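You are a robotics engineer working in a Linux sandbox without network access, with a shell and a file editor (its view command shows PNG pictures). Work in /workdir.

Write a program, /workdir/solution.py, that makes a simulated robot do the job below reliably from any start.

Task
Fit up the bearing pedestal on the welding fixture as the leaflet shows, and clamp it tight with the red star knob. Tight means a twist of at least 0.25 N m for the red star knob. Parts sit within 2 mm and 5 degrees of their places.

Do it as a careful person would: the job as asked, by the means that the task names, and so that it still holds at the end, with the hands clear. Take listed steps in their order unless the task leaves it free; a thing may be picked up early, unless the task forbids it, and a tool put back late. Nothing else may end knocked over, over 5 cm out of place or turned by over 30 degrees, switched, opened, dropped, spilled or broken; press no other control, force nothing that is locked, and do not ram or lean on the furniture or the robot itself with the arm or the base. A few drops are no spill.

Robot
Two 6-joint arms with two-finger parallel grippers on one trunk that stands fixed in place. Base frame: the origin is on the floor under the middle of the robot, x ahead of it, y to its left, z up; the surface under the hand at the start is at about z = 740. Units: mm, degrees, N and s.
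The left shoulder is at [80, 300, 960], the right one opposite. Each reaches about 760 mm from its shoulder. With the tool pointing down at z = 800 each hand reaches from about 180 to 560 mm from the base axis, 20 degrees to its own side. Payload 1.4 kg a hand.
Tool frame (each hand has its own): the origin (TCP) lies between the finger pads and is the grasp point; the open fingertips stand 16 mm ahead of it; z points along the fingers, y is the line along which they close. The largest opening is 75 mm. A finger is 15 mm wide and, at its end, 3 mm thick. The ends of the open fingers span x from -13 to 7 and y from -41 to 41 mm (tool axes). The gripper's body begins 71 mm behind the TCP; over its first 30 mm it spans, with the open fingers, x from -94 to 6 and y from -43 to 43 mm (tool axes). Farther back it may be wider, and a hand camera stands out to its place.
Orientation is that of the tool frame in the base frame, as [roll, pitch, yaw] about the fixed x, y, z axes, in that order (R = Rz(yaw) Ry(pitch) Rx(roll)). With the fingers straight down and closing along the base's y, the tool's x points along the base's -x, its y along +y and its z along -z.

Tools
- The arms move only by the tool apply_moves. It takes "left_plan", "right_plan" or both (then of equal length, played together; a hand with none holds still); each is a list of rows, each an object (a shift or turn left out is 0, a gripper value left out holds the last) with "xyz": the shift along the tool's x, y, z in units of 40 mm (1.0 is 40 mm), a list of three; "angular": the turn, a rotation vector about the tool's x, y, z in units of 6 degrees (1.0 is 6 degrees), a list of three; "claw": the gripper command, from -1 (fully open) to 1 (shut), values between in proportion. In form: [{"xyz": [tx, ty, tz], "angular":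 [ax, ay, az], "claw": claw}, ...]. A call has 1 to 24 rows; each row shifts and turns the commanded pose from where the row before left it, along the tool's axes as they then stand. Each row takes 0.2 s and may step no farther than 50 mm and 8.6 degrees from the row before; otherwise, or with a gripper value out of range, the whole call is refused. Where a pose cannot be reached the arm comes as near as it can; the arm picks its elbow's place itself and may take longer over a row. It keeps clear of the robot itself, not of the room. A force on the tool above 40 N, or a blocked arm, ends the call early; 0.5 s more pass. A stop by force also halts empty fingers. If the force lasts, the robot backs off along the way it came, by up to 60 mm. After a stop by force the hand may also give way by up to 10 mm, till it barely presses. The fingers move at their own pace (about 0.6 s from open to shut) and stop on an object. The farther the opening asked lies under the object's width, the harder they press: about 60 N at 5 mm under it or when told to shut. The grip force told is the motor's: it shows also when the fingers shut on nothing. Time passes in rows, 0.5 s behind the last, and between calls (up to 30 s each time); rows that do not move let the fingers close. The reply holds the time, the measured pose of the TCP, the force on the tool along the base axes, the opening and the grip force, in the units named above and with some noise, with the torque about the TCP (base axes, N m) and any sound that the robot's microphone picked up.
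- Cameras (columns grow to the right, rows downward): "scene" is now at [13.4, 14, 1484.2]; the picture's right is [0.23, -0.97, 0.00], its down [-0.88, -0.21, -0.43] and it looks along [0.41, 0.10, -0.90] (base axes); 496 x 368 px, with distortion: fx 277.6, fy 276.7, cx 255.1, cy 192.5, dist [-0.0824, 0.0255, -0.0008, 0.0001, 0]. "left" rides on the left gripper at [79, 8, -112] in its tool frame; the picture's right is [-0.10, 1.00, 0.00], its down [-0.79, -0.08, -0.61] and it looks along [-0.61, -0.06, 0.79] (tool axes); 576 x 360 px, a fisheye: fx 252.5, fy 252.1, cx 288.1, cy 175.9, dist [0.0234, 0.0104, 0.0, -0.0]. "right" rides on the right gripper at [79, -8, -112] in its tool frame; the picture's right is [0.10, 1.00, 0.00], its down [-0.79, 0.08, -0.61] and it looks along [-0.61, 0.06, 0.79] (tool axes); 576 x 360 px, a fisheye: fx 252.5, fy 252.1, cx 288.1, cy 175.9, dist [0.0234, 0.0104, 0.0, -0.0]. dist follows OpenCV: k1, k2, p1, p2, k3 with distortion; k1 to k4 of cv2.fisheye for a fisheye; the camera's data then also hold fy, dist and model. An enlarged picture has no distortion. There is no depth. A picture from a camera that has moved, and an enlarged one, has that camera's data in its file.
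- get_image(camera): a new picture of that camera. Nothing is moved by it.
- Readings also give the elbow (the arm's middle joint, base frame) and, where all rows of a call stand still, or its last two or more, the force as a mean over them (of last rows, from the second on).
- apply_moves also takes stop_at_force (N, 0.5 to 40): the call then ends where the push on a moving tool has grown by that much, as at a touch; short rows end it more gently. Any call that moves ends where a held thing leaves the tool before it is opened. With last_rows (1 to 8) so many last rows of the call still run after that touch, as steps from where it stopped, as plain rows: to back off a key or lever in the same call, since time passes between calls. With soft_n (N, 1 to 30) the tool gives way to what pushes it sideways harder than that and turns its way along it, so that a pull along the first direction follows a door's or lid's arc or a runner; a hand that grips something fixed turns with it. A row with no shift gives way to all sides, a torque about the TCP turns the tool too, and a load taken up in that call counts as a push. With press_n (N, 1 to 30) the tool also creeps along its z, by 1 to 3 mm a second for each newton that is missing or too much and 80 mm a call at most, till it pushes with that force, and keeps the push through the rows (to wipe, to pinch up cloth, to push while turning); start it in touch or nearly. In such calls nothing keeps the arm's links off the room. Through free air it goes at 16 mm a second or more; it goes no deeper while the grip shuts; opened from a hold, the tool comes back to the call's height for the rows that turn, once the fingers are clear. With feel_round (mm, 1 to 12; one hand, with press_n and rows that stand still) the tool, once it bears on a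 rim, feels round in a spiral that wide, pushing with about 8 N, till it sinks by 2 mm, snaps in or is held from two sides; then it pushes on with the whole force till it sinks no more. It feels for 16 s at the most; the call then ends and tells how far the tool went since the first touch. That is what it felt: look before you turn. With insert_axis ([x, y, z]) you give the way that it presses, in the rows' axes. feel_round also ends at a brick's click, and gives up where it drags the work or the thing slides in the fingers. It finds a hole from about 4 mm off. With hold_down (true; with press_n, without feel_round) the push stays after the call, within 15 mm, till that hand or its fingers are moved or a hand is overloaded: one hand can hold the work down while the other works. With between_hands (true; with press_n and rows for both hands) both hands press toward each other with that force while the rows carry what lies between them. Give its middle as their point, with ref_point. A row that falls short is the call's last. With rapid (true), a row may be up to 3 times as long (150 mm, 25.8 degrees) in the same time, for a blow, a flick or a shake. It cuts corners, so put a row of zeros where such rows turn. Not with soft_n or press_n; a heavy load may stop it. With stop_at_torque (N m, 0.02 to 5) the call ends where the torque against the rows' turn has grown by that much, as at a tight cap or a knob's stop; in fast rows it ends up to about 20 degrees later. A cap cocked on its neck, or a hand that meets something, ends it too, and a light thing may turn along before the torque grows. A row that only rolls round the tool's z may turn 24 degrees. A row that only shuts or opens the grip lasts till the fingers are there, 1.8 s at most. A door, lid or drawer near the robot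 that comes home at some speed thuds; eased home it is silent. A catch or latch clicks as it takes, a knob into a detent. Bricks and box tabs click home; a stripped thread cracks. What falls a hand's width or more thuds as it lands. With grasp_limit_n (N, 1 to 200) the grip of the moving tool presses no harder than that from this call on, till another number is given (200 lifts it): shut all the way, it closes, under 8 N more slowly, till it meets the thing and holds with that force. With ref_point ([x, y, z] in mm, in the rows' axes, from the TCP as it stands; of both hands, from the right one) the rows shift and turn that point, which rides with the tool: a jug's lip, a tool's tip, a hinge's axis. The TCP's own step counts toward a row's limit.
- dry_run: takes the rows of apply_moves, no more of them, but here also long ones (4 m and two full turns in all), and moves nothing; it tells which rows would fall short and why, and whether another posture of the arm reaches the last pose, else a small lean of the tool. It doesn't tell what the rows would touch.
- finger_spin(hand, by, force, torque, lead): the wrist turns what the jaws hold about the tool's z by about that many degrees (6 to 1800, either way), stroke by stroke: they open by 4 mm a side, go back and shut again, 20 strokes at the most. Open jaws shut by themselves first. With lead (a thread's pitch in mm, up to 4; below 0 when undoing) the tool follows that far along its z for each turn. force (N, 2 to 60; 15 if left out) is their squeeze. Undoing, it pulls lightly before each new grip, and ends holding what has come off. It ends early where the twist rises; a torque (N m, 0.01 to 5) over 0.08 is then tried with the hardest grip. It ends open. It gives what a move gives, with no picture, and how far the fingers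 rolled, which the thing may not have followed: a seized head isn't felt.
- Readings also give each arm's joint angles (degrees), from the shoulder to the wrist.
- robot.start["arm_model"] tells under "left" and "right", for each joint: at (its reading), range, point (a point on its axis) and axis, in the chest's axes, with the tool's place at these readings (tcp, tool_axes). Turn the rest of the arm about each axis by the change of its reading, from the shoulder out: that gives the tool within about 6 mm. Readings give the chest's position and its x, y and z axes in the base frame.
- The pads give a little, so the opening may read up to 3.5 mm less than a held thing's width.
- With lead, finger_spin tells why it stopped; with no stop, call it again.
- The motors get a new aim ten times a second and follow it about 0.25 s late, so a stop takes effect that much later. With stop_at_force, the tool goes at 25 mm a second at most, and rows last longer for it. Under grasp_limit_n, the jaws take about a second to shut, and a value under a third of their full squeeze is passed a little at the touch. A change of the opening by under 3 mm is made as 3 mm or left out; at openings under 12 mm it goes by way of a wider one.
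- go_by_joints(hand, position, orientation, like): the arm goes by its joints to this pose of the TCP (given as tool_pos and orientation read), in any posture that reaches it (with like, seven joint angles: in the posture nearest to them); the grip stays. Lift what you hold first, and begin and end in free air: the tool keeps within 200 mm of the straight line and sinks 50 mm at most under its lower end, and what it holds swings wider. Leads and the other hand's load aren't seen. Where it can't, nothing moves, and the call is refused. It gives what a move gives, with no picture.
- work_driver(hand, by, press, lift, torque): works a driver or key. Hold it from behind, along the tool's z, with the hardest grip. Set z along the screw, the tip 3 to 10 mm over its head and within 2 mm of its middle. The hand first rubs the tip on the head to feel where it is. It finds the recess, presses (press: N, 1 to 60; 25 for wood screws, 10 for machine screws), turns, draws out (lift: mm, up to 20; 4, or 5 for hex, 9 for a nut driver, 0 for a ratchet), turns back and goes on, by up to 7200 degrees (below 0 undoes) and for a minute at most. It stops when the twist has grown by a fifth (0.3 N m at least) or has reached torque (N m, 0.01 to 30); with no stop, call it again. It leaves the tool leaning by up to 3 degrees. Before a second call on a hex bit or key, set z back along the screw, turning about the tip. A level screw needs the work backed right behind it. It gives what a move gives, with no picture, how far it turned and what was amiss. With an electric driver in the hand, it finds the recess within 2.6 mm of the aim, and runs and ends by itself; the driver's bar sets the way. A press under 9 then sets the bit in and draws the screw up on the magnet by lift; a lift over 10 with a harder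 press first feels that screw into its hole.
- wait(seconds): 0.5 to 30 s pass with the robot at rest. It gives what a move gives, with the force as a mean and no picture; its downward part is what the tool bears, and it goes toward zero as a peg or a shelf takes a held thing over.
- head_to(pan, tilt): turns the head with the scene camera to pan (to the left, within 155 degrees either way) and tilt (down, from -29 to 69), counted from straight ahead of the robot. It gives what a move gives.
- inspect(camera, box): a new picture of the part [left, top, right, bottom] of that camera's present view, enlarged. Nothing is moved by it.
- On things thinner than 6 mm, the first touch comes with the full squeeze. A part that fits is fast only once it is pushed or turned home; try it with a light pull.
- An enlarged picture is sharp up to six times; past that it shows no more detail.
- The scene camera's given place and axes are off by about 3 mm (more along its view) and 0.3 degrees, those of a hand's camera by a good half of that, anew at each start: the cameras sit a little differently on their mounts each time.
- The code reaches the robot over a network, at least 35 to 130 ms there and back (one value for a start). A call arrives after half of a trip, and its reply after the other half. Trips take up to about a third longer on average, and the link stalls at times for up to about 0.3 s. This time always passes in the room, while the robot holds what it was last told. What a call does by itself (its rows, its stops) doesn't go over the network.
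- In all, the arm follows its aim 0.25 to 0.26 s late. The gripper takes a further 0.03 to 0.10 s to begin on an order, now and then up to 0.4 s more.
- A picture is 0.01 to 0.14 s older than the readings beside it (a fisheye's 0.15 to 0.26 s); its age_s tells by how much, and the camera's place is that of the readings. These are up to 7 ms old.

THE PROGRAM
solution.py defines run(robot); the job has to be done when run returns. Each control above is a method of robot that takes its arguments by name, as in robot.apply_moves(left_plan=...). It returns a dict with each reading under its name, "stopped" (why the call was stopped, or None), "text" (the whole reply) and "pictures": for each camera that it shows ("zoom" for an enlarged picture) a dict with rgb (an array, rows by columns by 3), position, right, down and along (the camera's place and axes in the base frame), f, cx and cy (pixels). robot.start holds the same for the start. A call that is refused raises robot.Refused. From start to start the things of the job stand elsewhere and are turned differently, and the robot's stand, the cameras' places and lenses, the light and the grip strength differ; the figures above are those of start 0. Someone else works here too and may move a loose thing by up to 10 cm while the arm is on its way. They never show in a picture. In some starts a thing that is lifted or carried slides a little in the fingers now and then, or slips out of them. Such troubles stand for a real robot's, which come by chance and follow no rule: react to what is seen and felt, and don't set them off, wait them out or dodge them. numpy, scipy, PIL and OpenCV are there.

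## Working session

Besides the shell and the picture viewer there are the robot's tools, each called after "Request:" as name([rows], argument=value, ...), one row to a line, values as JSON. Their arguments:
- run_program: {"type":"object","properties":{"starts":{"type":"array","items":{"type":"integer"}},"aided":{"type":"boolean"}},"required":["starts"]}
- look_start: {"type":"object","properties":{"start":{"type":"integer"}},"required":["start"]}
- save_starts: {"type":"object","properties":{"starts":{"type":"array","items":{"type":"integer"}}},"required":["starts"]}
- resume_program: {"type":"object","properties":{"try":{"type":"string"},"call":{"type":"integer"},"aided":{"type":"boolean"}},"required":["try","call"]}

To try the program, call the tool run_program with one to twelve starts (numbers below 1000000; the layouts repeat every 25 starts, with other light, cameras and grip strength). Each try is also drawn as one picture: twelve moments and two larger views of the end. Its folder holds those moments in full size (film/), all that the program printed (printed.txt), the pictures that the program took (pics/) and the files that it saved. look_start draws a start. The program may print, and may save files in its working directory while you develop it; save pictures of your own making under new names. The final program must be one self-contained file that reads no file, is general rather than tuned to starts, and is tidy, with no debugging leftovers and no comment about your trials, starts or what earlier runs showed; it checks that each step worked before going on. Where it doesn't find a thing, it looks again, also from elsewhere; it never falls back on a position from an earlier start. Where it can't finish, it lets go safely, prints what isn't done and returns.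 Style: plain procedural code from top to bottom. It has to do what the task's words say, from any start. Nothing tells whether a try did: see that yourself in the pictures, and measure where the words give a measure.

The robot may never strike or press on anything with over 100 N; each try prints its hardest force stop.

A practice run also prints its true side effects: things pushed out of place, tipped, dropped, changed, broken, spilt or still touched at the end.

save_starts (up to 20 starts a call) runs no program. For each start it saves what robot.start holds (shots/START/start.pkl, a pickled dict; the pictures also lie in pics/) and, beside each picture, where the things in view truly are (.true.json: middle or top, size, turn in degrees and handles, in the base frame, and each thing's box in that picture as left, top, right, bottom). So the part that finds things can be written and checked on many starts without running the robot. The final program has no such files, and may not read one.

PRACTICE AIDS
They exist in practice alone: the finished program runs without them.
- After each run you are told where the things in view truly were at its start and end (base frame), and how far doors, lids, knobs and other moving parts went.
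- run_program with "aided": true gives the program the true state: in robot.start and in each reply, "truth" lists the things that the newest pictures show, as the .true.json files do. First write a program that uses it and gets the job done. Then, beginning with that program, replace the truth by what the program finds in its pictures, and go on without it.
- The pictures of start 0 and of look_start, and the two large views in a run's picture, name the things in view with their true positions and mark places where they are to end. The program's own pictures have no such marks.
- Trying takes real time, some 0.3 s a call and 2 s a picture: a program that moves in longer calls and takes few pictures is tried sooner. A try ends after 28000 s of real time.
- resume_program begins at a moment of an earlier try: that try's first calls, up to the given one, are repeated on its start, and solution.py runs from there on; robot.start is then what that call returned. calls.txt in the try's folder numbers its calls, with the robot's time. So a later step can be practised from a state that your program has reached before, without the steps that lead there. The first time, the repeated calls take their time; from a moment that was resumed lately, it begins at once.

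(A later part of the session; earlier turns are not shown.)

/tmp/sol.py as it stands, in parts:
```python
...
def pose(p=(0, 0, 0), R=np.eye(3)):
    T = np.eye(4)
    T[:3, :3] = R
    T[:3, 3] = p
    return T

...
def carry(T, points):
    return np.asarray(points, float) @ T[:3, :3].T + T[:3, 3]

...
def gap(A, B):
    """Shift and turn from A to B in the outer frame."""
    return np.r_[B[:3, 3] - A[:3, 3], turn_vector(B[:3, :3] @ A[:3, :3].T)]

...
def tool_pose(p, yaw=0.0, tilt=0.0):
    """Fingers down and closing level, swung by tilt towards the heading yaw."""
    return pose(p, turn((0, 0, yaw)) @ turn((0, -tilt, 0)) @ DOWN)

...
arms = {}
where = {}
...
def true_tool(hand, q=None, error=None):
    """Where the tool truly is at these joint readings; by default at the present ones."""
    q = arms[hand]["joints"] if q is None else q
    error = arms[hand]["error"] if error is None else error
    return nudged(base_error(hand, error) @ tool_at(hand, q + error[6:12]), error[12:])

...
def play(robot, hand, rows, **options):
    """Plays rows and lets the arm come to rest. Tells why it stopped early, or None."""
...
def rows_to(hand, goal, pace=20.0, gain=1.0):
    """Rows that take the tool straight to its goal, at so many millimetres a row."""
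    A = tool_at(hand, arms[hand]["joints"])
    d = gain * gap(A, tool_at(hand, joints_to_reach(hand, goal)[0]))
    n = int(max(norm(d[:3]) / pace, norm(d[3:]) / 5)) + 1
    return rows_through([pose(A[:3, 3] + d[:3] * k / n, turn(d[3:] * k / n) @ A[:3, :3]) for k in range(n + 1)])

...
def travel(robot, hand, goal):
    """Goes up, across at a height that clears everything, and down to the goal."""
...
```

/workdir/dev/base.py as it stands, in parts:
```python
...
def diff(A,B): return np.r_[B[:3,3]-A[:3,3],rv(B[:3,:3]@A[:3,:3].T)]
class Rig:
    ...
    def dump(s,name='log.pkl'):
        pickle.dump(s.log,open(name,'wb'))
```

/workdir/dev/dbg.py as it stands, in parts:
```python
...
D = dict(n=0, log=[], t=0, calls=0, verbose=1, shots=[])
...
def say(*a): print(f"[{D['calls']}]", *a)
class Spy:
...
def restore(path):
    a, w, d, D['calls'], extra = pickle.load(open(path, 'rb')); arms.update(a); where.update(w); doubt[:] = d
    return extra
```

```bash
cd /workdir/dev; cat kin.py track.py find.py
```

```text
# ---------------------------------------------------------------- the arms

SIDE = {"left": 1.0, "right": -1.0}
UPPER_ARM, FOREARM, ELBOW_BEND, WRIST_LINK = 264.0, 252.2, 13.74, 74.0
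WRIST_TO_TCP = np.array([44.0, 0.0, 166.7])
JOINT_LOW = np.array([-148.0, -88.0, 2.0, -88.0, 2.0, -118.0])
JOINT_HIGH = np.array([173.0, 118.0, 175.0, 88.0, 178.0, 118.0])
DOWN = np.diag([-1.0, 1.0, -1.0])


def tool_pose(p, yaw=0.0, tilt=0.0):
    """Fingers down and closing level, swung by tilt towards the heading yaw."""
    return pose(p, turn((0, 0, yaw)) @ turn((0, -tilt, 0)) @ DOWN)


def joints_for(hand, T, offsets=0.0):
    """Joint readings for tool poses (..., 4, 4), and how many degrees they keep from their limits."""
    R, side = T[..., :3, :3], SIDE[hand]
    wrist = T[..., :3, 3] - R @ WRIST_TO_TCP - (60.0, 300.0 * side, 960.0)
    swing = np.arctan2(wrist[..., 1], wrist[..., 0])
    out = np.stack([np.cos(swing), np.sin(swing), 0 * swing], -1)
    left = np.stack([-np.sin(swing), np.cos(swing), 0 * swing], -1)
    z = R[..., 2]
    pitch = np.pi - np.arctan2((z * out).sum(-1), -z[..., 2])
    lean = np.arcsin(np.clip((z * left).sum(-1), -1, 1))
    roll = np.arctan2(-(R[..., 0] * left).sum(-1), (R[..., 1] * left).sum(-1))
    r = np.hypot(wrist[..., 0], wrist[..., 1]) - 20.0 - WRIST_LINK * np.sin(pitch)
    h = wrist[..., 2] - WRIST_LINK * np.cos(pitch)
    c = (r * r + h * h - UPPER_ARM**2 - FOREARM**2) / (2 * UPPER_ARM * FOREARM)
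    bend = np.arccos(np.clip(c, -1, 0.985))
    shoulder = np.arctan2(r, h) - np.arctan2(FOREARM * np.sin(bend), UPPER_ARM + FOREARM * np.cos(bend))
    q = np.degrees(np.stack([-side * swing, shoulder, bend, pitch - shoulder - bend, side * lean, side * roll], -1))
    q += np.subtract((0, 0, ELBOW_BEND, -ELBOW_BEND, 90, 0), offsets)
    room = np.minimum(q - JOINT_LOW, JOINT_HIGH - q).min(-1)
    return q, np.minimum(room, np.degrees(bend) - 13 - 200 * np.maximum(c - 0.985, 0))


def tool_at(hand, q):
    """The tool's pose at these joint angles."""
    side = SIDE[hand]
    links = [((60, 300 * side, 960), (0, 0, -side), q[0]), ((20, 0, 0), (0, 1, 0), q[1]),
             ((0, 0, UPPER_ARM), (0, 1, 0), q[2] - ELBOW_BEND), ((0, 0, FOREARM), (0, 1, 0), q[3] + ELBOW_BEND),
             ((0, 0, WRIST_LINK), (-side, 0, 0), q[4] - 90), ((0, 0, 0), (0, 0, -side), q[5])]
    T = np.eye(4)
    for shift, axis, angle in links:
        T = T @ pose(shift, turn(np.multiply(axis, angle)))
    return T @ pose(WRIST_TO_TCP)


# ---------------------------------------------------------------- the gripper, in the tool's frame

# Sections of a finger from its tip back: z, the span in x, and the span in y outside the opening.
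FINGER = np.array([[16, -4.2, 6.1, 0.0, 2.7], [12, -7.7, 6.4, 0.0, 3.3], [2, -16.5, 6.6, 0.0, 5.0],
                   [-10, -27.8, 6.4, 0.8, 7.2], [-25, -40.9, 6.8, 1.6, 12.9], [-42, -56.1, 6.9, 2.6, 20.0],
                   [-56, -92.0, 8.0, 3.0, 25.0]])
# Boxes round the carriage, the body, the camera's stalk, the camera and the wrist: x, y and z spans.
HAND_BOXES = [((-96, 11), (-63, 63), (-87, -56)), ((-75, -13), (-31, 31), (-150, -87)),
              ((-13, 70), (-14, 14), (-126, -110)), ((69, 97), (-22, 22), (-131, -102)),
              ((-135, 0), (-50, 50), (-240, -150))]
CARRIAGE = [prism(oblong(103, 124, -42.5), -85, -58)]


def fingers(opening):
    solids = []
    for side in (1, -1):
        cuts = [np.column_stack([[x0, x1, x1, x0], side * (opening / 2 + np.array([y0, y0, y1, y1]))])[::side]
                for _, x0, x1, y0, y1 in FINGER]
        solids += [prism(cuts[k + 1], FINGER[k + 1, 0], FINGER[k, 0], narrowed=cuts[k], rims=(0, k == 0))
                   for k in range(len(cuts) - 1)]
    return solids


def finger_section(z):
    return [np.interp(-z, -FINGER[:, 0], column) for column in FINGER.T[1:]]


@functools.cache
def hand_points(opening):
    """Points all over the gripper, for testing what it would touch."""
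    points = []
    for z in np.arange(16, -57, -4):
        x0, x1, y0, y1 = finger_section(z)
        points += [(x, side * (opening / 2 + y), z)
                   for x in np.linspace(x0, x1, int((x1 - x0) / 8) + 3) for y in (y0, y1) for side in (1, -1)]
    for box, spacing in zip(HAND_BOXES, (10, 12, 10, 10, 25)):
        axes = [np.linspace(a, b, int((b - a) / spacing) + 2) for a, b in box]
        block = np.stack(np.meshgrid(*axes), -1).reshape(-1, 3)
        points += list(block[((block == block.min(0)) | (block == block.max(0)))[:, [0, 2]].any(1)])
    return np.array(points, np.float32)
# ---------------------------------------------------------------- keeping track
# One Kalman filter holds where the things are and how each arm's readings err: the set of its
# base, the offsets of its joints, and a small rest that changes as it moves. The fixture, as
# the scene camera first shows it, defines the frame.

BASE_DOUBT = [9, 7, 5, 0.7, 0.7, 0.9]
JOINT_DOUBT = [0.8, 0.8, 1.0, 2.5, 2.5, 3.0]
REST_DOUBT = np.array([0.8, 0.8, 0.8, 0.2, 0.2, 0.2])
FIT_DOUBT = np.diag([0.12, 0.12, 0.12, 0.08, 0.08, 0.08]) ** 2
SLOT = {hand: slice(18 * k, 18 * k + 18) for k, hand in enumerate(SIDE)}
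SLOT.update({name: slice(36 + 6 * k, 42 + 6 * k) for k, name in enumerate(THINGS)})

arms = {}
where = {}
doubt = np.zeros((36 + 6 * len(THINGS),) * 2)


def set_doubt(name, spread):
    doubt[SLOT[name]] = doubt[:, SLOT[name]] = 0
    doubt[SLOT[name], SLOT[name]] = spread


def believe(name, T, spread):
    """Notes a thing's pose: in the tool's frame while a hand holds it."""
    where[name] = T
    keep = np.r_[np.ones(5), PERIOD[name] > 0]
    set_doubt(name, spread * np.outer(keep, keep))


def reading_in(reply, hand):
    return pose(reply[hand + "_tool_pos"], Rotation.from_euler("xyz", reply[hand + "_orientation"], degrees=True).as_matrix())


def begin_tracking(start):
    where.clear()
    for hand in SIDE:
        reading = reading_in(start, hand)
        mount = inv(reading) @ camera_pose(start["pictures"][hand])
        arms[hand] = dict(joints=joints_for(hand, reading)[0], error=np.zeros(18), mount=mount,
                          lens=start["pictures"][hand], holds=None, parked=False)
        set_doubt(hand, np.diag(np.r_[BASE_DOUBT, JOINT_DOUBT, REST_DOUBT]) ** 2)
    take_in(start)


def take_in(reply):
    for hand, arm in arms.items():
        q = joints_for(hand, reading_in(reply, hand))[0]
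        kept = np.exp(-norm(q - arm["joints"]) / 40 - 0.03)
        rest = slice(SLOT[hand].stop - 6, SLOT[hand].stop)
        arm["error"][12:] *= kept
        doubt[rest] *= kept
        doubt[:, rest] *= kept
        doubt[rest, rest] += np.diag((1 - kept**2) * REST_DOUBT**2)
        arm.update(joints=q, opening=reply[hand + "_opening"],
                   force=np.array(reply.get(hand + "_mean force", reply[hand + "_ft_force"])))


def base_error(hand, error):
    shoulder = pose((60, 300 * SIDE[hand], 960))
    return nudged(shoulder, error[:6]) @ inv(shoulder)


def true_tool(hand, q=None, error=None):
    """Where the tool truly is at these joint readings; by default at the present ones."""
    q = arms[hand]["joints"] if q is None else q
    error = arms[hand]["error"] if error is None else error
    return nudged(base_error(hand, error) @ tool_at(hand, q + error[6:12]), error[12:])


def joints_to_reach(hand, T):
    """Joint readings that truly bring the tool to these poses, and their room to the limits."""
    error = arms[hand]["error"]
    return joints_for(hand, inv(base_error(hand, error)) @ T @ inv(nudged(np.eye(4), error[12:])), error[6:12])


def true_camera(hand, error=None):
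    return true_tool(hand, error=error) @ arms[hand]["mount"]


def place_of(name):
    for hand, arm in arms.items():
        if arm["holds"] == name:
            return true_tool(hand) @ where[name]
    return where[name]


def solids_except(*names):
    return [solid for name in where if name not in names for solid in placed(MODEL[name], place_of(name))]


def observe(hand, name, pics):
    """Fits a thing in a hand camera's pictures and updates the filter. Tells the share of its edges found."""
    arm, eye = arms[hand], true_camera(hand)
    guess = inv(eye) @ place_of(name)
    H = np.zeros((6, len(doubt)))
    H[:, SLOT[name]] = np.eye(6)
    if arm["holds"] != name:
        H[:, SLOT[hand]] = np.transpose([100 * step_between(guess, inv(true_camera(hand, arm["error"] + d)) @ where[name])
                                         for d in 0.01 * np.eye(18)])
    spread = H @ doubt @ H.T + FIT_DOUBT
    screens = placed(solids_except(name), inv(eye)) + placed(fingers(arm["opening"]) + CARRIAGE, inv(arm["mount"]))
    seen_as, info, share = locate(pics, MODEL[name], guess, spread, screens)
    if share > 0.5:
        gain = doubt @ H.T @ np.linalg.inv(spread)
        change = gain @ step_between(guess, seen_as)
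        doubt[:] -= gain @ (spread - np.linalg.inv(np.linalg.inv(spread) + info)) @ gain.T
        for other in arms:
            arms[other]["error"] += change[SLOT[other]]
        for other in where:
            where[other] = nudged(where[other], change[SLOT[other]])
    return share
# ---------------------------------------------------------------- finding things on the table


def corners_of(solid):
    return solid["edges"][:, :6].reshape(-1, 3)


def stitched(tiles, f=900.0):
    """Enlarged pictures from one place, joined into one."""
    rims = np.array([[(u - t["cx"]) / t["f"], (v - t["cy"]) / t["f"]]
                     for t in tiles for u, v in ((0, 0), t["rgb"].shape[1::-1])]) * f
    low, size = rims.min(0), np.ptp(rims, axis=0).astype(int)
    rgb = np.zeros((size[1], size[0], 3), np.uint8)
    for t in tiles:
        k = f / t["f"]
        shift = np.array([[k, 0, -k * t["cx"] - low[0]], [0, k, -k * t["cy"] - low[1]]])
        cv2.warpAffine(t["rgb"], shift, tuple(size), rgb, cv2.INTER_LINEAR, cv2.BORDER_TRANSPARENT)
    return dict(rgb=rgb, f=f, cx=-low[0], cy=-low[1])


def likeness(pic, colour):
    """How much each pixel looks like that colour, taking the commonest one for the table's grey."""
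    if "hues" not in pic:
        logs = np.log(cv2.blur(pic["rgb"], (3, 3)).astype(np.float32) + 4)
        logs -= np.median(logs[pic["rgb"].any(2)], 0)
        pic["hues"] = logs @ np.float32([[1, 0, 0], [-1, 1, 1], [0, -1, 0]])
    return np.exp(-0.5 * (((pic["hues"] - np.float32(colour[0])) / np.float32(colour[1])) ** 2).sum(2))


def uncovered(pic, screens):
    """Mask of the pixels that these solids, given in the camera's frame, leave free."""
    free = np.ones(pic["rgb"].shape[:2], np.uint8)
    for P in map(corners_of, screens):
        if P[:, 2].min() > 10:
            cv2.fillConvexPoly(free, cv2.convexHull(np.round(project(pic, P)).astype(np.int32)), 0)
    return free


def find_on_table(pic, eye, model, colour, period, attitude, solids, area):
    """The best fit of a model that rests on the table in that attitude: its merit and its pose."""
    corners = carry(attitude, np.vstack([corners_of(s) for s in model]))
    middle, size = (corners.min(0) + corners.max(0)) / 2, np.ptp(corners[:, :2], axis=0).max()
    lying = pose((-middle[0], -middle[1], 0)) @ attitude
    screens = placed(solids, inv(eye))
    free = uncovered(pic, screens)
    step, slack = (6.0, 6) if size > 70 else (2.0, 2)
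    x, y = np.meshgrid(np.arange(*area[0], step), np.arange(*area[1], step))
    at = project(pic, carry(inv(eye), np.dstack([x, y, np.full_like(x, TABLE + middle[2])]))).astype(np.float32)
    patch = cv2.GaussianBlur(cv2.remap(likeness(pic, colour) * free, at, None, cv2.INTER_LINEAR), (0, 0), size / step / 5)
    likely = patch > max(0.04, 0.25 * patch.max())
    spots, patch = np.column_stack([x[likely], y[likely], np.full(likely.sum(), TABLE)]), patch[likely]
    maps = edge_maps(pic, slack) * free
    districts = np.round(spots[:, 0] / 120) * 100 + np.round(spots[:, 1] / 120)
    guesses = []
    for district in np.unique(districts):
        here = districts == district
        centre = spots[here].mean(0)
        for yaw in np.arange(0, max(period, 1), np.degrees(2.5 * step / size)):
            seen_as = inv(eye) @ flat_pose(*centre, yaw) @ lying
            points, along = (a[::len(a) // 70 + 1] for a in visible_edges(pic, model, seen_as, spacing=size / 25)[:2])
            if len(points) > 12:
                P = carry(seen_as, points) + ((spots[here] - centre) @ eye[:3, :3])[:, None]
                score = edge_score(maps, project(pic, P), across(pic, seen_as, points, along)[1]) + 0.15 * patch[here]
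                guesses.append((score.max(), *spots[here][score.argmax()], yaw, patch[here][score.argmax()]))
    spread = spread_of((step, step, 1), (0.3, 0.3, 4 if period else 0.1), inv(lying))
    best = 0.0, None
    for _, x, y, z, yaw, strength in sorted(guesses, reverse=True)[:5]:
        seen_as, _, share = locate([pic], model, inv(eye) @ flat_pose(x, y, z, yaw) @ lying, spread, screens)
        best = max(best, (share + 0.5 * min(strength, 0.3), eye @ seen_as), key=lambda fit: fit[0])
    return best
```

```bash
cd /workdir/dev; cat plan.py move.py job.py dbg.py; cat ../build.sh; cat lib.py vm.py layouts.py; cat /tmp/t.py
```

```text
# ---------------------------------------------------------------- planning

MAP_CORNER, MAP_SIZE = np.array([-200.0, -1000.0]), (1200, 2000)
LIFT = 45.0


def upper_faces(solid):
    """The corners of a solid, or, where its outline stands on end, those of each face that looks up."""
    if abs(solid["into"][2, 2]) > 0.3:
        return [corners_of(solid)]
    e = solid["edges"]
    depth = solid["into"][2, :3] * (solid["hi"][2] - solid["lo"][2] + 0.3)
    rims = e[(e[:, 8] > 0.05) & (np.abs(e[:, 9:12] @ unit(depth)) > 0.99)]
    return [np.array([a, b, a - inward, b - inward])
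            for a, b, inward in zip(rims[:, :3], rims[:, 3:6], rims[:, 9:12] * norm(depth))]


def height_map(*left_out):
    """The height of everything that stands on the bench, in cells of one millimetre."""
    heights = np.full(MAP_SIZE, TABLE, np.float32)
    held = [arm["holds"] for arm in arms.values()]
    solids = solids_except(*left_out, *held) + (placed(FITTINGS, where["fixture"]) if "fixture" in where else [])
    for P in sorted((face for solid in solids for face in upper_faces(solid)), key=lambda P: P[:, 2].max()):
        cells = np.round(P[:, :2] - MAP_CORNER).astype(np.int32)
        cv2.fillConvexPoly(heights, cv2.convexHull(cells[:, ::-1].copy()), float(P[:, 2].max()))
    return heights


def widened(heights, margin):
    return cv2.dilate(heights, cv2.getStructuringElement(cv2.MORPH_ELLIPSE, (2 * margin + 1, 2 * margin + 1)))


def headroom(heights, poses, points):
    """For each tool pose, how far the lowest of its points keeps above the map."""
    P = points @ poses[:, :3, :3].transpose(0, 2, 1).astype(np.float32) + poses[:, None, :3, 3].astype(np.float32)
    i, j = ((P[..., k] - MAP_CORNER[k] + 0.5).astype(int).clip(0, MAP_SIZE[k] - 1) for k in (0, 1))
    return (P[..., 2] - heights[i, j]).min(1)


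def grips(at, heading, width, tips, tilts, cost=0.0, plays=(8, 3), rolls=(0,)):
    """Ways to pinch a part at a point, with the fingertips reaching down to the height tips."""
    z = np.arange(16, -25, -0.5)
    x0, x1 = finger_section(z)[:2]
    outline = np.column_stack([np.r_[x0, x1, np.linspace(x0[0], x1[0], 20)], np.zeros(2 * len(z) + 20), np.r_[z, z, [16] * 20]])
    found = []
    for tilt in tilts:
        swung = carry(tool_pose((0, 0, 0), 0, tilt), outline)
        rise = swung[:, 2].min() + at[2] - tips
        band = swung[np.abs(swung[:, 2] - rise) < 0.6, 0]
        level = tool_pose((-(band.min() + band.max()) / 2, 0, -rise), 0, tilt)
        found += [dict(tool=flat_pose(*at, heading) @ pose(R=turn((roll, 0, 0))) @ level, width=width, tips=tips,
                       opening=min(width + 2 * play, 75), cost=cost + ((tilt - 10) / 25) ** 2 + 0.7 * k + abs(roll) / 2)
                  for k, play in enumerate(plays) for roll in rolls]
    return found


FORWARD, ANY_TILT = range(0, 51, 5), range(-30, 51, 5)
PIN_GRIPS = grips((0, 0, 23), 0, 24, 18.5, FORWARD) + grips((0, 0, 34), 0, 12, 28, FORWARD, 2)
SIDE_PLATE_GRIPS = grips((0, 0, 48), 90, 47, 42, FORWARD, plays=(1.5,))
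WEB_GRIPS = ([g for tips in (35, 38, 40) for g in grips((0, 0, tips / 2 + 24), 0, 6, tips, ANY_TILT, (tips - 35) / 4, (3.3,))]
             + grips((0, 0, 38), 90, 58, 26, ANY_TILT, 1, (6,)))


def plate_grips(offsets):
    return [g for x in offsets for tips, cost, rolls in ((-7, 0, (0, -6, 6)), (1, 2, (0,)))
            for g in grips((x, 0, 3.5), 0, 58, tips, ANY_TILT, cost + abs(x) / 25, (7,), rolls)]


GRIPS = {
    "first pin": PIN_GRIPS, "second pin": PIN_GRIPS, "foot plate": plate_grips((-56, -48, -17, -10, 0, 10, 17, 48, 56)),
    "first side plate": SIDE_PLATE_GRIPS, "second side plate": SIDE_PLATE_GRIPS,
    "first web": WEB_GRIPS, "second web": WEB_GRIPS, "top plate": plate_grips((-10, 0, 10)),
    "boss": grips((0, 0, 15), 0, 34, 7.5, FORWARD) + grips((0, 0, 18), 0, 34, 14, FORWARD, 2),
    "pad": grips((0, 0, 6.5), 0, 40, 2, FORWARD),
    "knob": grips((0, 0, 19.5), 0, 42, 7, FORWARD) + grips((0, 0, 22), 0, 42, 15, FORWARD, 2),
}
# Grips that are good enough to fetch a part out of a corner or from afar.
FETCHING_GRIPS = {"top plate": grips((24, 0, 3.5), 90, 32, 1, FORWARD, 2, (3,)),
                  "pad": grips((6, 0, 7), 0, 40, 4, FORWARD, 2, (2,))}
# How far above its seat a part starts to go in.
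ENTRY = {"first pin": 16.6, "second pin": 16.6, "foot plate": STUD_TOP - 10, "first side plate": 5.5,
         "second side plate": 5.5, "first web": 48, "second web": 48, "top plate": STUD_TOP - 64,
         "boss": STUD_TOP - 64.7, "pad": STUD_TOP - 85.7, "knob": STUD_TOP - 95.7}


def alike(name):
    """The turns that leave a part looking the same."""
    return np.array([flat_pose(0, 0, 0, yaw) for yaw in np.arange(0, 360, PERIOD[name] or 10)])


def access(hand, part_poses, options, rise, maps):
    """The cost of each grip on the part in each of its poses: infinite where the hand cannot get there."""
    tools = part_poses[:, None] @ np.array([g["tool"] for g in options])
    room = np.minimum(joints_to_reach(hand, tools)[1], joints_to_reach(hand, raised(tools, rise))[1])
    cost = np.where(room > 2, 12 / (np.abs(room) + 2), np.inf)
    openings = np.array([g["opening"] for g in options])
    for opening in set(openings):
        k = np.isfinite(cost) & (openings == opening)
        if k.any():
            tight, wide = (headroom(heights, tools[k], hand_points(opening)) for heights in maps)
            cost[k] += np.where(tight > 0.4, 1.5 * (wide < 0.4), np.inf)
    return cost


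def best_transfer(name, source, target, rise, options, maps, hands=tuple(SIDE)):
    """The cheapest way for one hand to take a part from source to target without letting go."""
    best = dict(cost=np.inf)
    turns = alike(name)
    for hand in hands:
        take = access(hand, source @ turns, options, LIFT, maps)
        put = access(hand, target @ turns, options, rise, maps)
        total = take.min(0) + put.min(0) + [g["cost"] for g in options]
        k = total.argmin()
        if total[k] < best["cost"]:
            best = dict(options[k], cost=total[k], hand=hand, take=turns[take[:, k].argmin()],
                        target=target @ turns[put[:, k].argmin()])
    return best


def free_spots(heights, radius):
    """Places on the bare table, well within reach, that have room for a part of that radius."""
    room = cv2.distanceTransform((heights <= TABLE).astype(np.uint8), cv2.DIST_L2, 5)
    return [(x, y) for x in range(260, 561, 30) for y in range(-300, 301, 30)
            if room[int(x - MAP_CORNER[0]), int(y - MAP_CORNER[1])] > radius + 15]


def plan_transfer(name):
    """How to take a part to its seat, or else to a place on the table from where that can be done."""
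    heights = height_map(name)
    maps = widened(heights, 1), widened(heights, 6)
    seat, rise = where["fixture"] @ SEATS[name], ENTRY[name] + 15
    best = dict(best_transfer(name, where[name], seat, rise, GRIPS[name], maps), direct=True)
    if np.isfinite(best["cost"]):
        return best
    options = GRIPS[name] + FETCHING_GRIPS.get(name, [])
    radius = max(norm(corners_of(solid)[:, :2], axis=1).max() for solid in MODEL[name])
    stops = np.array([flat_pose(x, y, TABLE, yaw) for x, y in free_spots(heights, radius)
                      for yaw in np.arange(0, PERIOD[name] or 1, 20)])
    turns = alike(name)
    legs = []
    for end, height, choice in ((where[name], LIFT, options), (seat, rise, GRIPS[name])):
        costs = np.full(len(stops), np.inf)
        for hand in SIDE:
            fixed = access(hand, end @ turns, choice, height, maps).min(0) + [g["cost"] for g in choice]
            usable = [k for k in np.argsort(fixed) if np.isfinite(fixed[k]) and choice[k]["tips"] > 0][:6]
            if usable:
                free = access(hand, (stops[:, None] @ turns).reshape(-1, 4, 4), [choice[k] for k in usable], LIFT, maps)
                costs = np.minimum(costs, (free + fixed[usable]).reshape(len(stops), -1).min(1))
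        legs.append(costs)
    stop = stops[np.argmin(legs[0] + legs[1])]
    plan = best_transfer(name, where[name], stop, LIFT, options, maps)
    return dict(plan, cost=np.min(legs[0] + legs[1]), direct=False)
# ---------------------------------------------------------------- moving and looking

STILL = [{}, {}]


def play(robot, hand, rows, **options):
    """Plays rows and lets the arm come to rest. Tells why it stopped early, or None."""
    rows = rows + STILL
    for k in range(0, len(rows), 24):
        reply = robot.apply_moves(**{hand + "_plan": rows[k:k + 24]}, **options)
        take_in(reply)
        if reply["stopped"]:
            return reply["stopped"]
    return None


def rows_through(poses):
    steps = [step_between(A, B) for A, B in zip(poses, poses[1:])]
    return [{"xyz": (s[:3] / 40).tolist(), "angular": (s[3:] / 6).tolist()} for s in steps]


def rows_to(hand, goal, pace=20.0, gain=1.0):
    """Rows that take the tool straight to its goal, at so many millimetres a row."""
    A = tool_at(hand, arms[hand]["joints"])
    d = gain * gap(A, tool_at(hand, joints_to_reach(hand, goal)[0]))
    n = int(max(norm(d[:3]) / pace, norm(d[3:]) / 5)) + 1
    return rows_through([pose(A[:3, 3] + d[:3] * k / n, turn(d[3:] * k / n) @ A[:3, :3]) for k in range(n + 1)])


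def set_opening(robot, hand, opening, **options):
    return play(robot, hand, [{"claw": float(1 - opening / 37.5)}], **options)


def joints_between(hand, qa, qb):
    """Joint readings from qa to qb, close enough together to make rows of."""
    for n in range(1, 200):
        way = np.linspace(qa, qb, n + 1)
        if np.abs(qb - qa).max() / n < 8:
            tools = [tool_at(hand, q) for q in way]
            steps = np.array([step_between(A, B) for A, B in zip(tools, tools[1:])])
            if norm(steps[:, :3], axis=1).max() < 32 and norm(steps[:, 3:], axis=1).max() < 7:
                return list(way[1:])


def travel(robot, hand, goal):
    """Goes up, across at a height that clears everything, and down to the goal."""
    arm, start = arms[hand], true_tool(hand)
    heights, points = widened(height_map(), 10), hand_points(round(arm["opening"]))
    if arm["holds"]:
        e = np.vstack([solid["edges"] for solid in placed(MODEL[arm["holds"]], where[arm["holds"]])])
        points = np.vstack([points, e[:, :3], (e[:, :3] + e[:, 3:6]) / 2])
    for level in np.arange(min(start[2, 3], goal[2, 3]), 1060, 15):
        up, over = (np.clip(joints_to_reach(hand, raised(T, max(level - T[2, 3], 0)))[0], JOINT_LOW + 2, JOINT_HIGH - 2)
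                    for T in (start, goal))
        crossing = [up] + joints_between(hand, up, over)
        if headroom(heights, np.array([true_tool(hand, q) for q in crossing]), points).min() > 14:
            break
    way = ([arm["joints"]] + joints_between(hand, arm["joints"], up) + crossing[1:]
           + joints_between(hand, over, joints_to_reach(hand, goal)[0]))
    arm["parked"] = False
    if play(robot, hand, rows_through([tool_at(hand, q) for q in way])):
        raise Setback(f"the {hand} arm was stopped on its way")


def park(robot, hand):
    if not arms[hand]["parked"]:
        travel(robot, hand, tool_pose((90, 640 * SIDE[hand], 1000), 85 * SIDE[hand], 10))
        arms[hand]["parked"] = True


def close_up(robot, camera, lens, eye, points):
    """An enlarged picture of these points."""
    uv = project(lens, carry(inv(eye), points))
    size = np.array(lens["rgb"].shape[1::-1]) - 1.0
    middle, half = (uv.min(0) + uv.max(0)) / 2, np.maximum(np.ptp(uv, axis=0) / 2, 45)
    middle = middle.clip(45, size - 45)
    box = np.r_[np.maximum(middle - half, 0), np.minimum(middle + half, size)]
    return robot.inspect(camera=camera, box=box.round().tolist())["pictures"]["zoom"]


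def outline_of(name, T, margin):
    P = carry(T, np.vstack([corners_of(solid) for solid in MODEL[name]]))
    return np.vstack([P + d for d in margin * np.vstack([np.eye(3), -np.eye(3)])])


def look(robot, hand, names=(), focus=None):
    """Takes pictures with a hand's camera and fits the large things in view, then the named ones."""
    arm = arms[hand]
    pics = [robot.get_image(camera=hand)["pictures"][hand]]
    for name in ("fixture", "rack", "foot plate"):
        P = carry(inv(true_camera(hand)), place_of(name)[:3, 3])
        if name not in names and name != arm["holds"] and norm(P) < 450 and P[2] > 0.5 * norm(P):
            observe(hand, name, pics)
    if focus is not None:
        pics.insert(0, close_up(robot, hand, arm["lens"], true_camera(hand), focus))
    return {name: observe(hand, name, pics) for name in names}


def calibrate(robot, hand):
    """Finds the camera's mount from the fingers, and the arm's errors from views of the fixture."""
    arm = arms[hand]
    set_opening(robot, hand, 60)
    shoulder = np.array([60, 300 * SIDE[hand], 950])
    toward = (where["fixture"][:3, 3] - shoulder) * (1, 1, 0)
    heading = np.degrees(np.arctan2(toward[1], toward[0]))
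    for k, (back, swing, tilt) in enumerate(((170, 0, 15), (110, -40, 30), (110, 40, 0))):
        spot = shoulder + unit(toward) * min(norm(toward) - back, 420 + 2 * tilt)
        travel(robot, hand, tool_pose(spot, heading + swing, tilt))
        if k == 0:
            tips = carry(true_tool(hand), [(0, -50, 25), (0, 50, 25), (0, -50, -25), (0, 50, -25)])
            pic = close_up(robot, hand, arm["lens"], true_camera(hand), tips)
            seen_as, _, share = locate([pic], fingers(arm["opening"])[:5] + fingers(arm["opening"])[6:11], inv(arm["mount"]),
                                       spread_of(2.2, 0.12, arm["mount"]), placed(CARRIAGE, inv(arm["mount"])))
            if share > 0.4:
                arm["mount"] = inv(seen_as)
        look(robot, hand)
# ---------------------------------------------------------------- the job

AREA = ((200, 720), (-660, 560))


class Setback(Exception):
    """A step did not work out."""


def survey(robot):
    """A sharp picture of the whole work area from the head, and the camera's pose."""
    for hand in SIDE:
        park(robot, hand)
    take_in(robot.head_to(pan=0, tilt=58))
    lens = robot.get_image(camera="scene")["pictures"]["scene"]
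    eye = camera_pose(lens)
    tiles = [close_up(robot, "scene", lens, eye, [(x + a, y + b, TABLE) for a in (-155, 155) for b in (-225, 225)])
             for x in (330, 590) for y in (360, -50, -460)]
    return stitched(tiles), eye


def find_everything(robot):
    pic, eye = survey(robot)
    for name in ("fixture", "rack", "rest", "pin holder", "tip holder", "tray", "knob", "pad", "first pin", "second pin", "boss"):
        held = HOMES.get(name, {})
        model = MODEL[name] + [solid for part, T in held.items() for solid in placed(MODEL[part], T)]
        level = 35.5 if name == "fixture" else 0.0
        merit, T = find_on_table(pic, eye, model, COLOUR[name], PERIOD[name], pose((0, 0, level)), solids_except(), AREA)
        if merit > 0.72:
            yaw = (yaw_of(T) + 180) % 180 - 180 if name == "fixture" else yaw_of(T)
            T = flat_pose(T[0, 3], T[1, 3], TABLE + level, yaw)
            believe(name, T, spread_of((3, 3, 0.4), (0.1, 0.1, 1.5)) * (name != "fixture"))
            for part, home in held.items():
                believe(part, T @ home, spread_of((3, 3, 0.4), (2.5 if name == "rack" else 0.1, 0.1, 1.5)))


def pick(robot, name, plan):
    hand = plan["hand"]
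    park(robot, "left" if hand == "right" else "right")
    set_opening(robot, hand, plan["opening"])
    grip = plan["take"] @ plan["tool"]
    travel(robot, hand, raised(where[name] @ grip, LIFT))
    above = np.vstack([corners_of(solid) for solid in MODEL[name]])[:, 2].max() - plan["tips"] + 6
    for height in (above, above, 0):
        if look(robot, hand, [name], outline_of(name, where[name], 10))[name] < 0.5:
            raise Setback(f"the {name} is not where it was")
        stopped = play(robot, hand, rows_to(hand, raised(where[name] @ grip, height), 10))
    for _ in range(3):
        if norm(gap(true_tool(hand), where[name] @ grip)[:3]) > 1.0:
            play(robot, hand, rows_to(hand, where[name] @ grip))
    set_opening(robot, hand, 0)
    if abs(arms[hand]["opening"] - plan["width"] + 1) > 3.5:
        raise Setback(f"the fingers missed the {name}")
    held = inv(true_tool(hand)) @ where[name]
    arms[hand]["holds"] = name
    believe(name, held, spread_of(1.5, (1.5, 3, 1.5), inv(held)))
    play(robot, hand, rows_to(hand, raised(true_tool(hand), LIFT), 8))
    return look(robot, hand, [name], outline_of(name, place_of(name), 10))[name]


def tool_for(name, T):
    """The tool's pose that brings the held part to T, or, if it is round, at least onto T's axis."""
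    if not PERIOD[name]:
        T = T @ flat_pose(0, 0, 0, 0)
    return T @ inv(where[name])


def hover(robot, hand, name, target, height, tries=4, tolerance=0.4):
    for _ in range(tries):
        look(robot, hand, ["fixture", name], np.vstack([outline_of(name, T, 12) for T in (place_of(name), raised(target, height - 5))]))
        miss = gap(place_of(name), raised(target, height))
        if norm(miss[:2]) < tolerance and abs(miss[2]) < 1.5 and norm(miss[3:]) < 1.0:
            break
        play(robot, hand, rows_to(hand, tool_for(name, raised(target, height)), 10))

# ================= development only
import pickle, time
np.set_printoptions(precision=2, suppress=True, linewidth=200)
D = dict(n=0, log=[], t=0, calls=0, verbose=1, shots=[])
def describe(T):
    z=T[:3,2];y=T[:3,1];h=np.degrees(np.arctan2(-y[0],y[1]));t=np.degrees(np.arctan2(z[0]*np.cos(np.radians(h))+z[1]*np.sin(np.radians(h)),-z[2]));return round(h),round(t)
def say(*a): print(f"[{D['calls']}]", *a)
class Spy:
    def __init__(s, robot): s.r = robot; s.start = robot.start; s.Refused = robot.Refused
    def __getattr__(s, k):
        def call(**kw):
            r = getattr(s.r, k)(**kw); D['calls'] += k != 'dry_run'; D['last'] = r
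            if r.get('stopped'): say('STOP', r['stopped'])
            if k not in ('get_image', 'inspect', 'dry_run'):
                D['moved'] = r
                for w in ('thud', 'click', 'crack', 'sound', 'heard'):
                    if w in r['text']: say('SOUND', [l for l in r['text'].split('\n') if w in l]); break
            return r
        return call
_observe = observe
def observe(hand, name, pics, *a, **k):
    before = inv(true_camera(hand)) @ place_of(name)
    share = _observe(hand, name, pics, *a, **k)
    eye = true_camera(hand); S = inv(eye) @ place_of(name)
    if D['verbose'] > 1 or (D['verbose'] and len(pics) > 1): say('  see', hand, name, round(share, 2), step_between(before, S))
    pic = pics[0]
    if 'dbg' not in pic:
        pic['dbg'] = (255 * (pic['rgb'] / 255.) ** .7).astype(np.uint8); D['n'] += 1; pic['no'] = D['calls']
    scr = placed(solids_except(name), inv(eye)) + placed(fingers(arms[hand]['opening']) + CARRIAGE, inv(arms[hand]['mount']))
    for u in project(pic, carry(S, visible_edges(pic, MODEL[name], S, scr, 4.0)[0])):
        pic['dbg'][int(round(u[1])), int(round(u[0]))] = (0, 255, 0) if share > .5 else (255, 0, 0)
    if len(pics) > 1: cv2.imwrite(f"v{pic['no']:04d}.jpg", pic['dbg'][::-1, ::-1, ::-1], [1, 92])
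    return share
def checkpoint(tag, extra=None):
    pickle.dump((arms, where, doubt, D['calls'], extra), open(f'cp_{tag}.pkl', 'wb')); say('CHECKPOINT', tag)
def restore(path):
    a, w, d, D['calls'], extra = pickle.load(open(path, 'rb')); arms.update(a); where.update(w); doubt[:] = d
    return extra
#!/bin/bash
cd /workdir/dev; for f in head geo edge models kin track find plan move job; do cat $f.py; echo; echo; done | cat -s > /tmp/sol.py
python3 - <<'P'
import re
s=''.join(open(f'/workdir/dev/{f}.py').read().rstrip()+'\n\n\n' for f in 'head geo edge models kin track find plan move job'.split()).strip()+'\n'
open('/workdir/solution.py','w').write(s)
P
if [ -n "$1" ]; then cat dbg.py "$1" >> /workdir/solution.py; fi
python3 -c "import ast;ast.parse(open('/workdir/solution.py').read())"
exec(open('/workdir/dev/meas.py').read()); exec(open('/workdir/dev/layouts.py').read())
for _f in 'models kin find track plan'.split(): exec(open(f'/workdir/dev/{_f}.py').read())
TN={'fixture':('fixture',0),'rack':('plate holder',0),'rest':('plate rest',0),'pin holder':('pin holder',0),'tip holder':('tip holder',0),'tray':('scrap tray',0),'knob':('red star knob',0),'pad':('copper clamp pad',0),'first pin':('locating pin',0),'second pin':('locating pin',1),'boss':('turned boss',0),'foot plate':('foot plate',0),'top plate':('top plate',0),'first side plate':('side plate',1),'second side plate':('side plate',0),'first web':('cross web',1),'second web':('cross web',0)}
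def setup(i):
    begin_tracking(pickle.load(open(f'/workdir/shots/{i}/start.pkl','rb')));lay=layout(i)
    for n,(k,j) in TN.items():
        if k in lay and j<len(lay[k]): where[n]=lay[k][j]
    arms['right']['error'][:12]=[-14,0,0,0,0,-.5,0,0,0,-2.6,-2.7,-4]
    arms['left']['error'][:12]=[4,0,-5,0,-1,0,0,0,0,.9,.5,0]
def describe(T):
    z=T[:3,2];y=T[:3,1];h=np.degrees(np.arctan2(-y[0],y[1]));t=np.degrees(np.arctan2(z[0]*np.cos(np.radians(h))+z[1]*np.sin(np.radians(h)),-z[2]));return round(h),round(t)
import sys,glob,cv2
sys.path.insert(0,'/workdir/dev')
from mont import mont
d=sys.argv[1];fs=sorted(glob.glob(f'/workdir/runs/{d}*/v*.jpg'))
if len(sys.argv)>2:
    want=[int(a) for a in sys.argv[2].split(',')]
    fs=[min(fs,key=lambda f:abs(int(f[-8:-4])-w)) for w in want]
mont([cv2.imread(f)[:,:,::-1] for f in fs],min(len(fs),int(sys.argv[3]) if len(sys.argv)>3 else 3),w=int(sys.argv[4]) if len(sys.argv)>4 else None,labels=[f[-8:-4] for f in fs])
import json,glob
def layout(i):
    T={}
    for c in ('scene','left','right'):
        for t in json.load(open(f'/workdir/shots/{i}/pics/000_{c}.true.json'))['things']:
            T[(t['name'],tuple(t['centre']))]=t
    out={}
    for (n,c),t in T.items(): out.setdefault(n,[]).append(flat_pose(c[0],c[1],t['foot_top_z'][0],t['yaw']))
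    tip=out['tip holder'][0] if 'tip holder' in out else out['new tip'][0]
    f=out['fixture']=[flat_pose(tip[0,3]+90,tip[1,3]-450,775.5,-90)]
    for n in('side plate','cross web'): out[n].sort(key=lambda T:T[0,3])
    out.setdefault('plate holder',[out['side plate'][0]@flat_pose(0,-23,-5)])
    out.setdefault('plate rest',[out['foot plate'][0]@flat_pose(0,48,-20)])
    out.setdefault('pin holder',[flat_pose(f[0][0,3]-155,f[0][1,3]-245,740,-90)])
    out.setdefault('tip holder',[flat_pose(f[0][0,3]-90,f[0][1,3]+450,740,-90)])
    out.setdefault('scrap tray',[flat_pose(f[0][0,3]+70,f[0][1,3]+460,740,-90)])
    return out
exec(open('/workdir/dev/lib.py').read());import time
print(len(hand_points(40)))
for i in map(int,sys.argv[1:]):
    setup(i);out='';t0=time.time()
    for n in SEATS:
        if n not in where: out+=n+' ?; ';continue
        for k in range(2):
            p=plan_transfer(n)
            if not np.isfinite(p['cost']): out+=n+' FAIL; ';break
            out+=f"{''.join(w[0] for w in n.split()) if ' ' in n else n}:{p['hand'][0]}{describe(p['tool'])[1]}/{p['cost']:.0f}{'' if p['direct'] else '>>'} "
            if p['direct']: break
            where[n]=p['target']
        where[n]=where['fixture']@SEATS[n]
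    print(i,where['fixture'][:2,3],round(time.time()-t0),out)
```

View /workdir/start0/pics/000_scene.png

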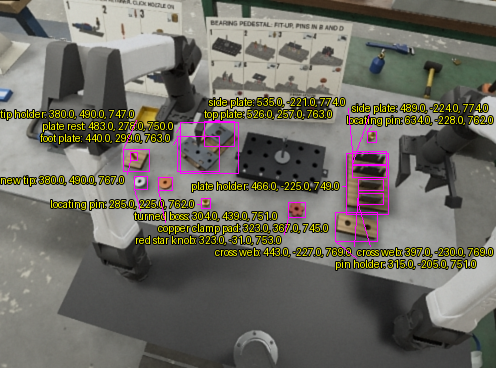

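```bash
cd /workdir; ls -t /tmp/*.py | head; awk '/^def run/,0' solution.py | head -60; ls runs/013_start0 runs/011_start0 | head -60; tail -30 runs/013_start0/printed.txt; tail -5 runs/013_start0/calls.txt | cut -c1-300
```

```text
/tmp/sol.py
/tmp/exp.py
/tmp/d.py
/tmp/t.py
/tmp/fit.py
/tmp/t2.py
/tmp/b.py
def run(robot):
    robot=Spy(robot); D['verbose']=0
    restore('/workdir/runs/011_start0/cp_cal.pkl')
    out=[]
    for h,head in(('left',-30),('right',40)):
        a=arms[h]; F=where['fixture']
        T=tool_pose(carry(F,(0,0,75)),head,25)
        set_opening(robot,h,40); travel(robot,h,raised(T,60)); look(robot,h,['fixture'])
        play(robot,h,rows_to(h,T)); play(robot,h,rows_to(h,T)); set_opening(robot,h,0)
        q0=a['joints'].copy(); qc=q0.copy()
        for j,d in enumerate((1.5,1.5,2,3,4,4)):
            for s in (1,-1,0):
                q=q0+np.eye(6)[j]*d*s
                play(robot,h,rows_through([tool_at(h,x) for x in np.linspace(qc,q,5)])+[{}]); qc=q
                r=D['moved']; out.append((h,q,a['joints'].copy(),np.r_[a['force'],r[h+'_torque']]))
        set_opening(robot,h,40); play(robot,h,rows_to(h,raised(T,70))); park(robot,h)
    pickle.dump(out,open('k.pkl','wb'))
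runs/011_start0:
calls.txt
cp_cal.pkl
cp_hover.pkl
film
film.png
pics
printed.txt
solution.py
v0037.jpg
v0040.jpg
v0043.jpg
v0049.jpg
v0052.jpg
v0055.jpg
v0058.jpg
v0061.jpg

runs/013_start0:
calls.txt
film
film.png
k.pkl
pics
printed.txt
solution.py
86 180.8 s apply_moves
87 182.2 s apply_moves
88 183.9 s apply_moves
89 189.5 s apply_moves
90 193.2 s apply_moves
```

```bash
cd /workdir; cat > /tmp/exp.py <<'E'
def run(robot):
    robot=Spy(robot); D['verbose']=0
    restore('/workdir/runs/011_start0/cp_cal.pkl')
    h='right'; a=arms[h]; F=where['fixture']
    T=tool_pose(carry(F,(60,-30,140)),40,25)
    travel(robot,h,T)
    out={}
    def series(tag,n,f):
        P=[];Q=[]
        for k in range(n):
            f(k); r=D['moved']; P.append(r[h+'_tool_pos']); Q.append(a['joints'].copy())
        P=np.array(P);Q=np.array(Q); out[tag]=(P,Q)
        say(tag,'sd',P.std(0),'sd of diff',np.diff(P,axis=0).std(0),'lag2',(P[2:]-P[:-2]).std(0),'lag6',(P[6:]-P[:-6]).std(0),'q sd',Q.std(0))
    tiny=lambda k:[{'xyz':[0,0,(-1)**k*0.002]}]
    series('tiny',24,lambda k:play(robot,h,tiny(k)))
    print(D['moved']['text'])
    series('out and back',16,lambda k:play(robot,h,[{'xyz':[0,0,-.25]},{'xyz':[0,0,.25]}]))
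    series('slow back',16,lambda k:play(robot,h,[{'xyz':[0,0,-.25]}]+[{'xyz':[0,0,.025]}]*10))
    series('stop_at',12,lambda k:play(robot,h,tiny(k),stop_at_force=30))
    series('soft',12,lambda k:play(robot,h,tiny(k),soft_n=25))
    series('claw',12,lambda k:play(robot,h,[{'claw':0.2*(k%2)}]))
    pickle.dump(out,open('n.pkl','wb'))
E
./build.sh /tmp/exp.py
```

```text
(no output)
```

Request:
resume_program(try="011_start0", call=32)

```text
start 0: the program ran to its end; ended at 222 s after 94 calls; force stops 0; side effects: none; picture: runs/014_start0/film.png
truly, at the start (base frame, mm): locating pin middle [285.0, 225.0, 762.0], turned -144.0 degrees; locating pin middle [634.0, -228.0, 762.0], turned 142.0 degrees; foot plate middle [440.0, 299.0, 763.0], turned -116.0 degrees; top plate middle [526.0, 257.0, 763.0], turned -116.0 degrees; side plate middle [489.0, -224.0, 774.0], turned -86.0 degrees; cross web middle [397.0, -230.0, 769.0], turned -86.0 degrees; side plate middle [535.0, -221.0, 774.0], turned -86.0 degrees; cross web middle [443.0, -227.0, 769.0], turned -86.0 degrees; turned boss middle [304.0, 439.0, 751.0], turned -27.0 degrees; copper clamp pad middle [323.0, 367.0, 745.0], turned 9.0 degrees; red star knob middle [323.0, -31.0, 753.0], turned -131.0 degrees; plate rest middle [483.0, 278.0, 750.0], turned -116.0 degrees; plate holder middle [466.0, -225.0, 749.0], turned -86.0 degrees; pin holder middle [315.0, -205.0, 751.0], turned -90.0 degrees; new tip middle [380.0, 490.0, 767.0], turned -90.0 degrees; tip holder middle [380.0, 490.0, 747.0], turned -90.0 degrees
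truly, at the end (base frame, mm): locating pin middle [285.0, 225.0, 762.0], turned -144.0 degrees; locating pin middle [634.0, -228.0, 762.0], turned 142.0 degrees; foot plate middle [440.0, 299.0, 763.0], turned -116.0 degrees; top plate middle [526.0, 257.0, 763.0], turned -116.0 degrees; side plate middle [489.0, -224.0, 774.0], turned -86.0 degrees; cross web middle [397.0, -230.0, 769.0], turned -86.0 degrees; side plate middle [535.0, -221.0, 774.0], turned -86.0 degrees; cross web middle [443.0, -227.0, 769.0], turned -86.0 degrees; turned boss middle [304.0, 439.0, 751.0], turned -27.0 degrees; copper clamp pad middle [323.0, 367.0, 745.0], turned 9.0 degrees; red star knob middle [323.0, -31.0, 753.0], turned -131.0 degrees; plate holder middle [466.0, -225.0, 749.0], turned -86.0 degrees; pin holder middle [315.0, -205.0, 751.0], turned -90.0 degrees; gas nozzle middle [380.0, 640.0, 856.0], turned -90.0 degrees; pedestal leaflet middle [730.0, 118.0, 873.0], turned -80.0 degrees; plate rest middle [483.0, 278.0, 750.0], turned -116.0 degrees
[58] tiny sd [0.4  0.85 0.35] sd of diff [0.15 0.35 0.37] lag2 [0.18 0.49 0.55] lag6 [0.33 0.59 0.44] q sd [0.06 0.15 0.21 0.07 0.01 0.04]
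t: 105.6
left_tool_pos: [87.2, 641.9, 1001.9]
left_orientation: [-179.7, 10.6, -94.0]
left_ft_force: [0.7, 0.2, 0.3]
left_mean force: [0.11, 0.7, 0.14]
left_torque: [-0.04, -0.01, 0.0]
left_opening: 60.1
left_gripper_force: 0.1
left_joint angles: [-85.7, 15.8, 0.0, 80.6, 73.0, 89.8, 0.3]
left_elbow: [67.2, 392.1, 1214.2]
right_tool_pos: [445.1, -27.7, 911.2]
right_orientation: [-179.3, 22.2, -144.1]
right_ft_force: [-0.6, -0.8, 0.9]
right_mean force: [-1.45, -1.57, 0.64]
right_torque: [0.0, 0.03, 0.02]
right_opening: 60.1
right_gripper_force: 0.1
right_joint angles: [35.5, 34.8, 0.0, 75.0, 48.0, 90.5, -0.4]
right_elbow: [198.9, -201.1, 1176.9]
right joints allow a turn about the tool's z of: [120.0, -120.0]
chest position: [0.0, -0.2, 959.9]
chest axes: [[1.0, 0.0, 0.0], [0.0, 1.0, 0.0], [0.0, 0.0, 1.0]]
head pan, tilt: [0.1, 58.0]
[74] out and back sd [0.49 0.35 0.57] sd of diff [0.45 0.32 0.43] lag2 [0.47 0.41 0.57] lag6 [0.75 0.51 0.52] q sd [0.05 0.09 0.2  0.17 0.01 0.03]
[90] slow back sd [0.42 0.24 0.6 ] sd of diff [0.55 0.31 0.92] lag2 [0.72 0.35 0.58] lag6 [0.53 0.32 0.8 ] q sd [0.04 0.15 0.16 0.12 0.01 0.02]
[102] stop_at sd [0.33 0.17 0.51] sd of diff [0.21 0.18 0.53] lag2 [0.3  0.21 0.7 ] lag6 [0.47 0.25 0.64] q sd [0.01 0.12 0.12 0.05 0.   0.01]
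[114] soft sd [0.06 0.05 0.25] sd of diff [0.04 0.04 0.14] lag2 [0.05 0.05 0.13] lag6 [0.07 0.04 0.21] q sd [0.01 0.01 0.07 0.06 0.   0.01]
[126] claw sd [0.41 0.28 0.21] sd of diff [0.49 0.5  0.27] lag2 [0.44 0.49 0.25] lag6 [0.52 0.33 0.32] q sd [0.05 0.06 0.09 0.06 0.04 0.03]
```

```bash
cd /workdir; python3 - <<'E'
import pickle,numpy as np
np.set_printoptions(precision=2,suppress=True,linewidth=220)
o=pickle.load(open('runs/014_start0/n.pkl','rb'))
for k in ('tiny','slow back','soft'):
    P,Q=o[k];print(k);print((Q-Q.mean(0)).T[:4])
E
cat > /tmp/exp.py <<'E'
def run(robot):
    robot=Spy(robot); D['verbose']=0
    restore('/workdir/runs/011_start0/cp_cal.pkl')
    h='right'; a=arms[h]; F=where['fixture']
    T=tool_pose(carry(F,(60,-30,140)),40,25)
    travel(robot,h,T)
    out={}
    def series(tag,n,f):
        P=[];Q=[]
        for k in range(n):
            f(k); r=D['moved']; P.append(r[h+'_tool_pos']); Q.append(a['joints'].copy())
        P=np.array(P);Q=np.array(Q); out[tag]=(P,Q)
        say(tag,'sd',P.std(0),'sd of diff',np.diff(P,axis=0).std(0),'lag2',(P[2:]-P[:-2]).std(0),'lag6',(P[6:]-P[:-6]).std(0),'q sd',Q.std(0))
    series('soft out and back',12,lambda k:play(robot,h,[{'xyz':[0,0,-.25]},{'xyz':[0,0,.25]}],soft_n=30))
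    print(D['moved']['text'][:300])
    rng=np.random.default_rng(0)
    for mode in ({},dict(soft_n=30)):
        for k in range(5):
            G=pose(rng.normal(size=3)*8)@T
            o=[]
            for j in range(5):
                play(robot,h,rows_to(h,G),**mode); o.append(gap(true_tool(h),G)[:3])
            say(mode,*o)
    pickle.dump(out,open('n.pkl','wb'))
E
./build.sh /tmp/exp.py
```

```text
tiny
[[-0.11 -0.08 -0.13 -0.13 -0.   -0.    0.    0.    0.   -0.02 -0.02 -0.02  0.03  0.03  0.03  0.03  0.03  0.03  0.03  0.04  0.04  0.04  0.09  0.11]
 [-0.44 -0.43 -0.14 -0.11 -0.04 -0.04 -0.01  0.02  0.02  0.02  0.02  0.02  0.04  0.07  0.07  0.11  0.11  0.11  0.13  0.14  0.05  0.05  0.13  0.12]
 [ 0.54  0.55  0.37  0.32  0.04  0.02 -0.03 -0.09 -0.09 -0.08 -0.06 -0.06 -0.05 -0.1  -0.1  -0.14 -0.14 -0.14 -0.17 -0.19  0.01  0.01 -0.22 -0.22]
 [-0.09 -0.11 -0.02  0.    0.01  0.03  0.05  0.07  0.07  0.07  0.05  0.05  0.01  0.03  0.03  0.03  0.03  0.03  0.05  0.05 -0.15 -0.15 -0.1  -0.09]]
slow back
[[-0.08 -0.02  0.06  0.04 -0.08 -0.01  0.02 -0.02 -0.01  0.03  0.01  0.03  0.01  0.02  0.02 -0.03]
 [-0.09  0.21  0.08  0.03  0.11  0.12 -0.16  0.01  0.11  0.15  0.04 -0.21  0.14 -0.24 -0.03 -0.27]
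 [ 0.05 -0.3  -0.02 -0.02 -0.19 -0.15  0.22  0.08 -0.05 -0.22  0.12  0.21 -0.13  0.1   0.09  0.22]
 [-0.1   0.26  0.09  0.06  0.05 -0.01 -0.2  -0.12  0.11  0.23 -0.1  -0.14 -0.04  0.   -0.   -0.09]]
soft
[[-0.02  0.    0.    0.01  0.01  0.01 -0.   -0.   -0.   -0.   -0.   -0.  ]
 [ 0.01  0.02  0.02 -0.    0.    0.   -0.01 -0.01 -0.01 -0.01 -0.01 -0.01]
 [-0.17 -0.07 -0.07 -0.02  0.    0.    0.04  0.04  0.04  0.06  0.06  0.06]
 [ 0.16  0.05  0.05  0.02 -0.   -0.   -0.03 -0.03 -0.03 -0.06 -0.06 -0.06]]
```

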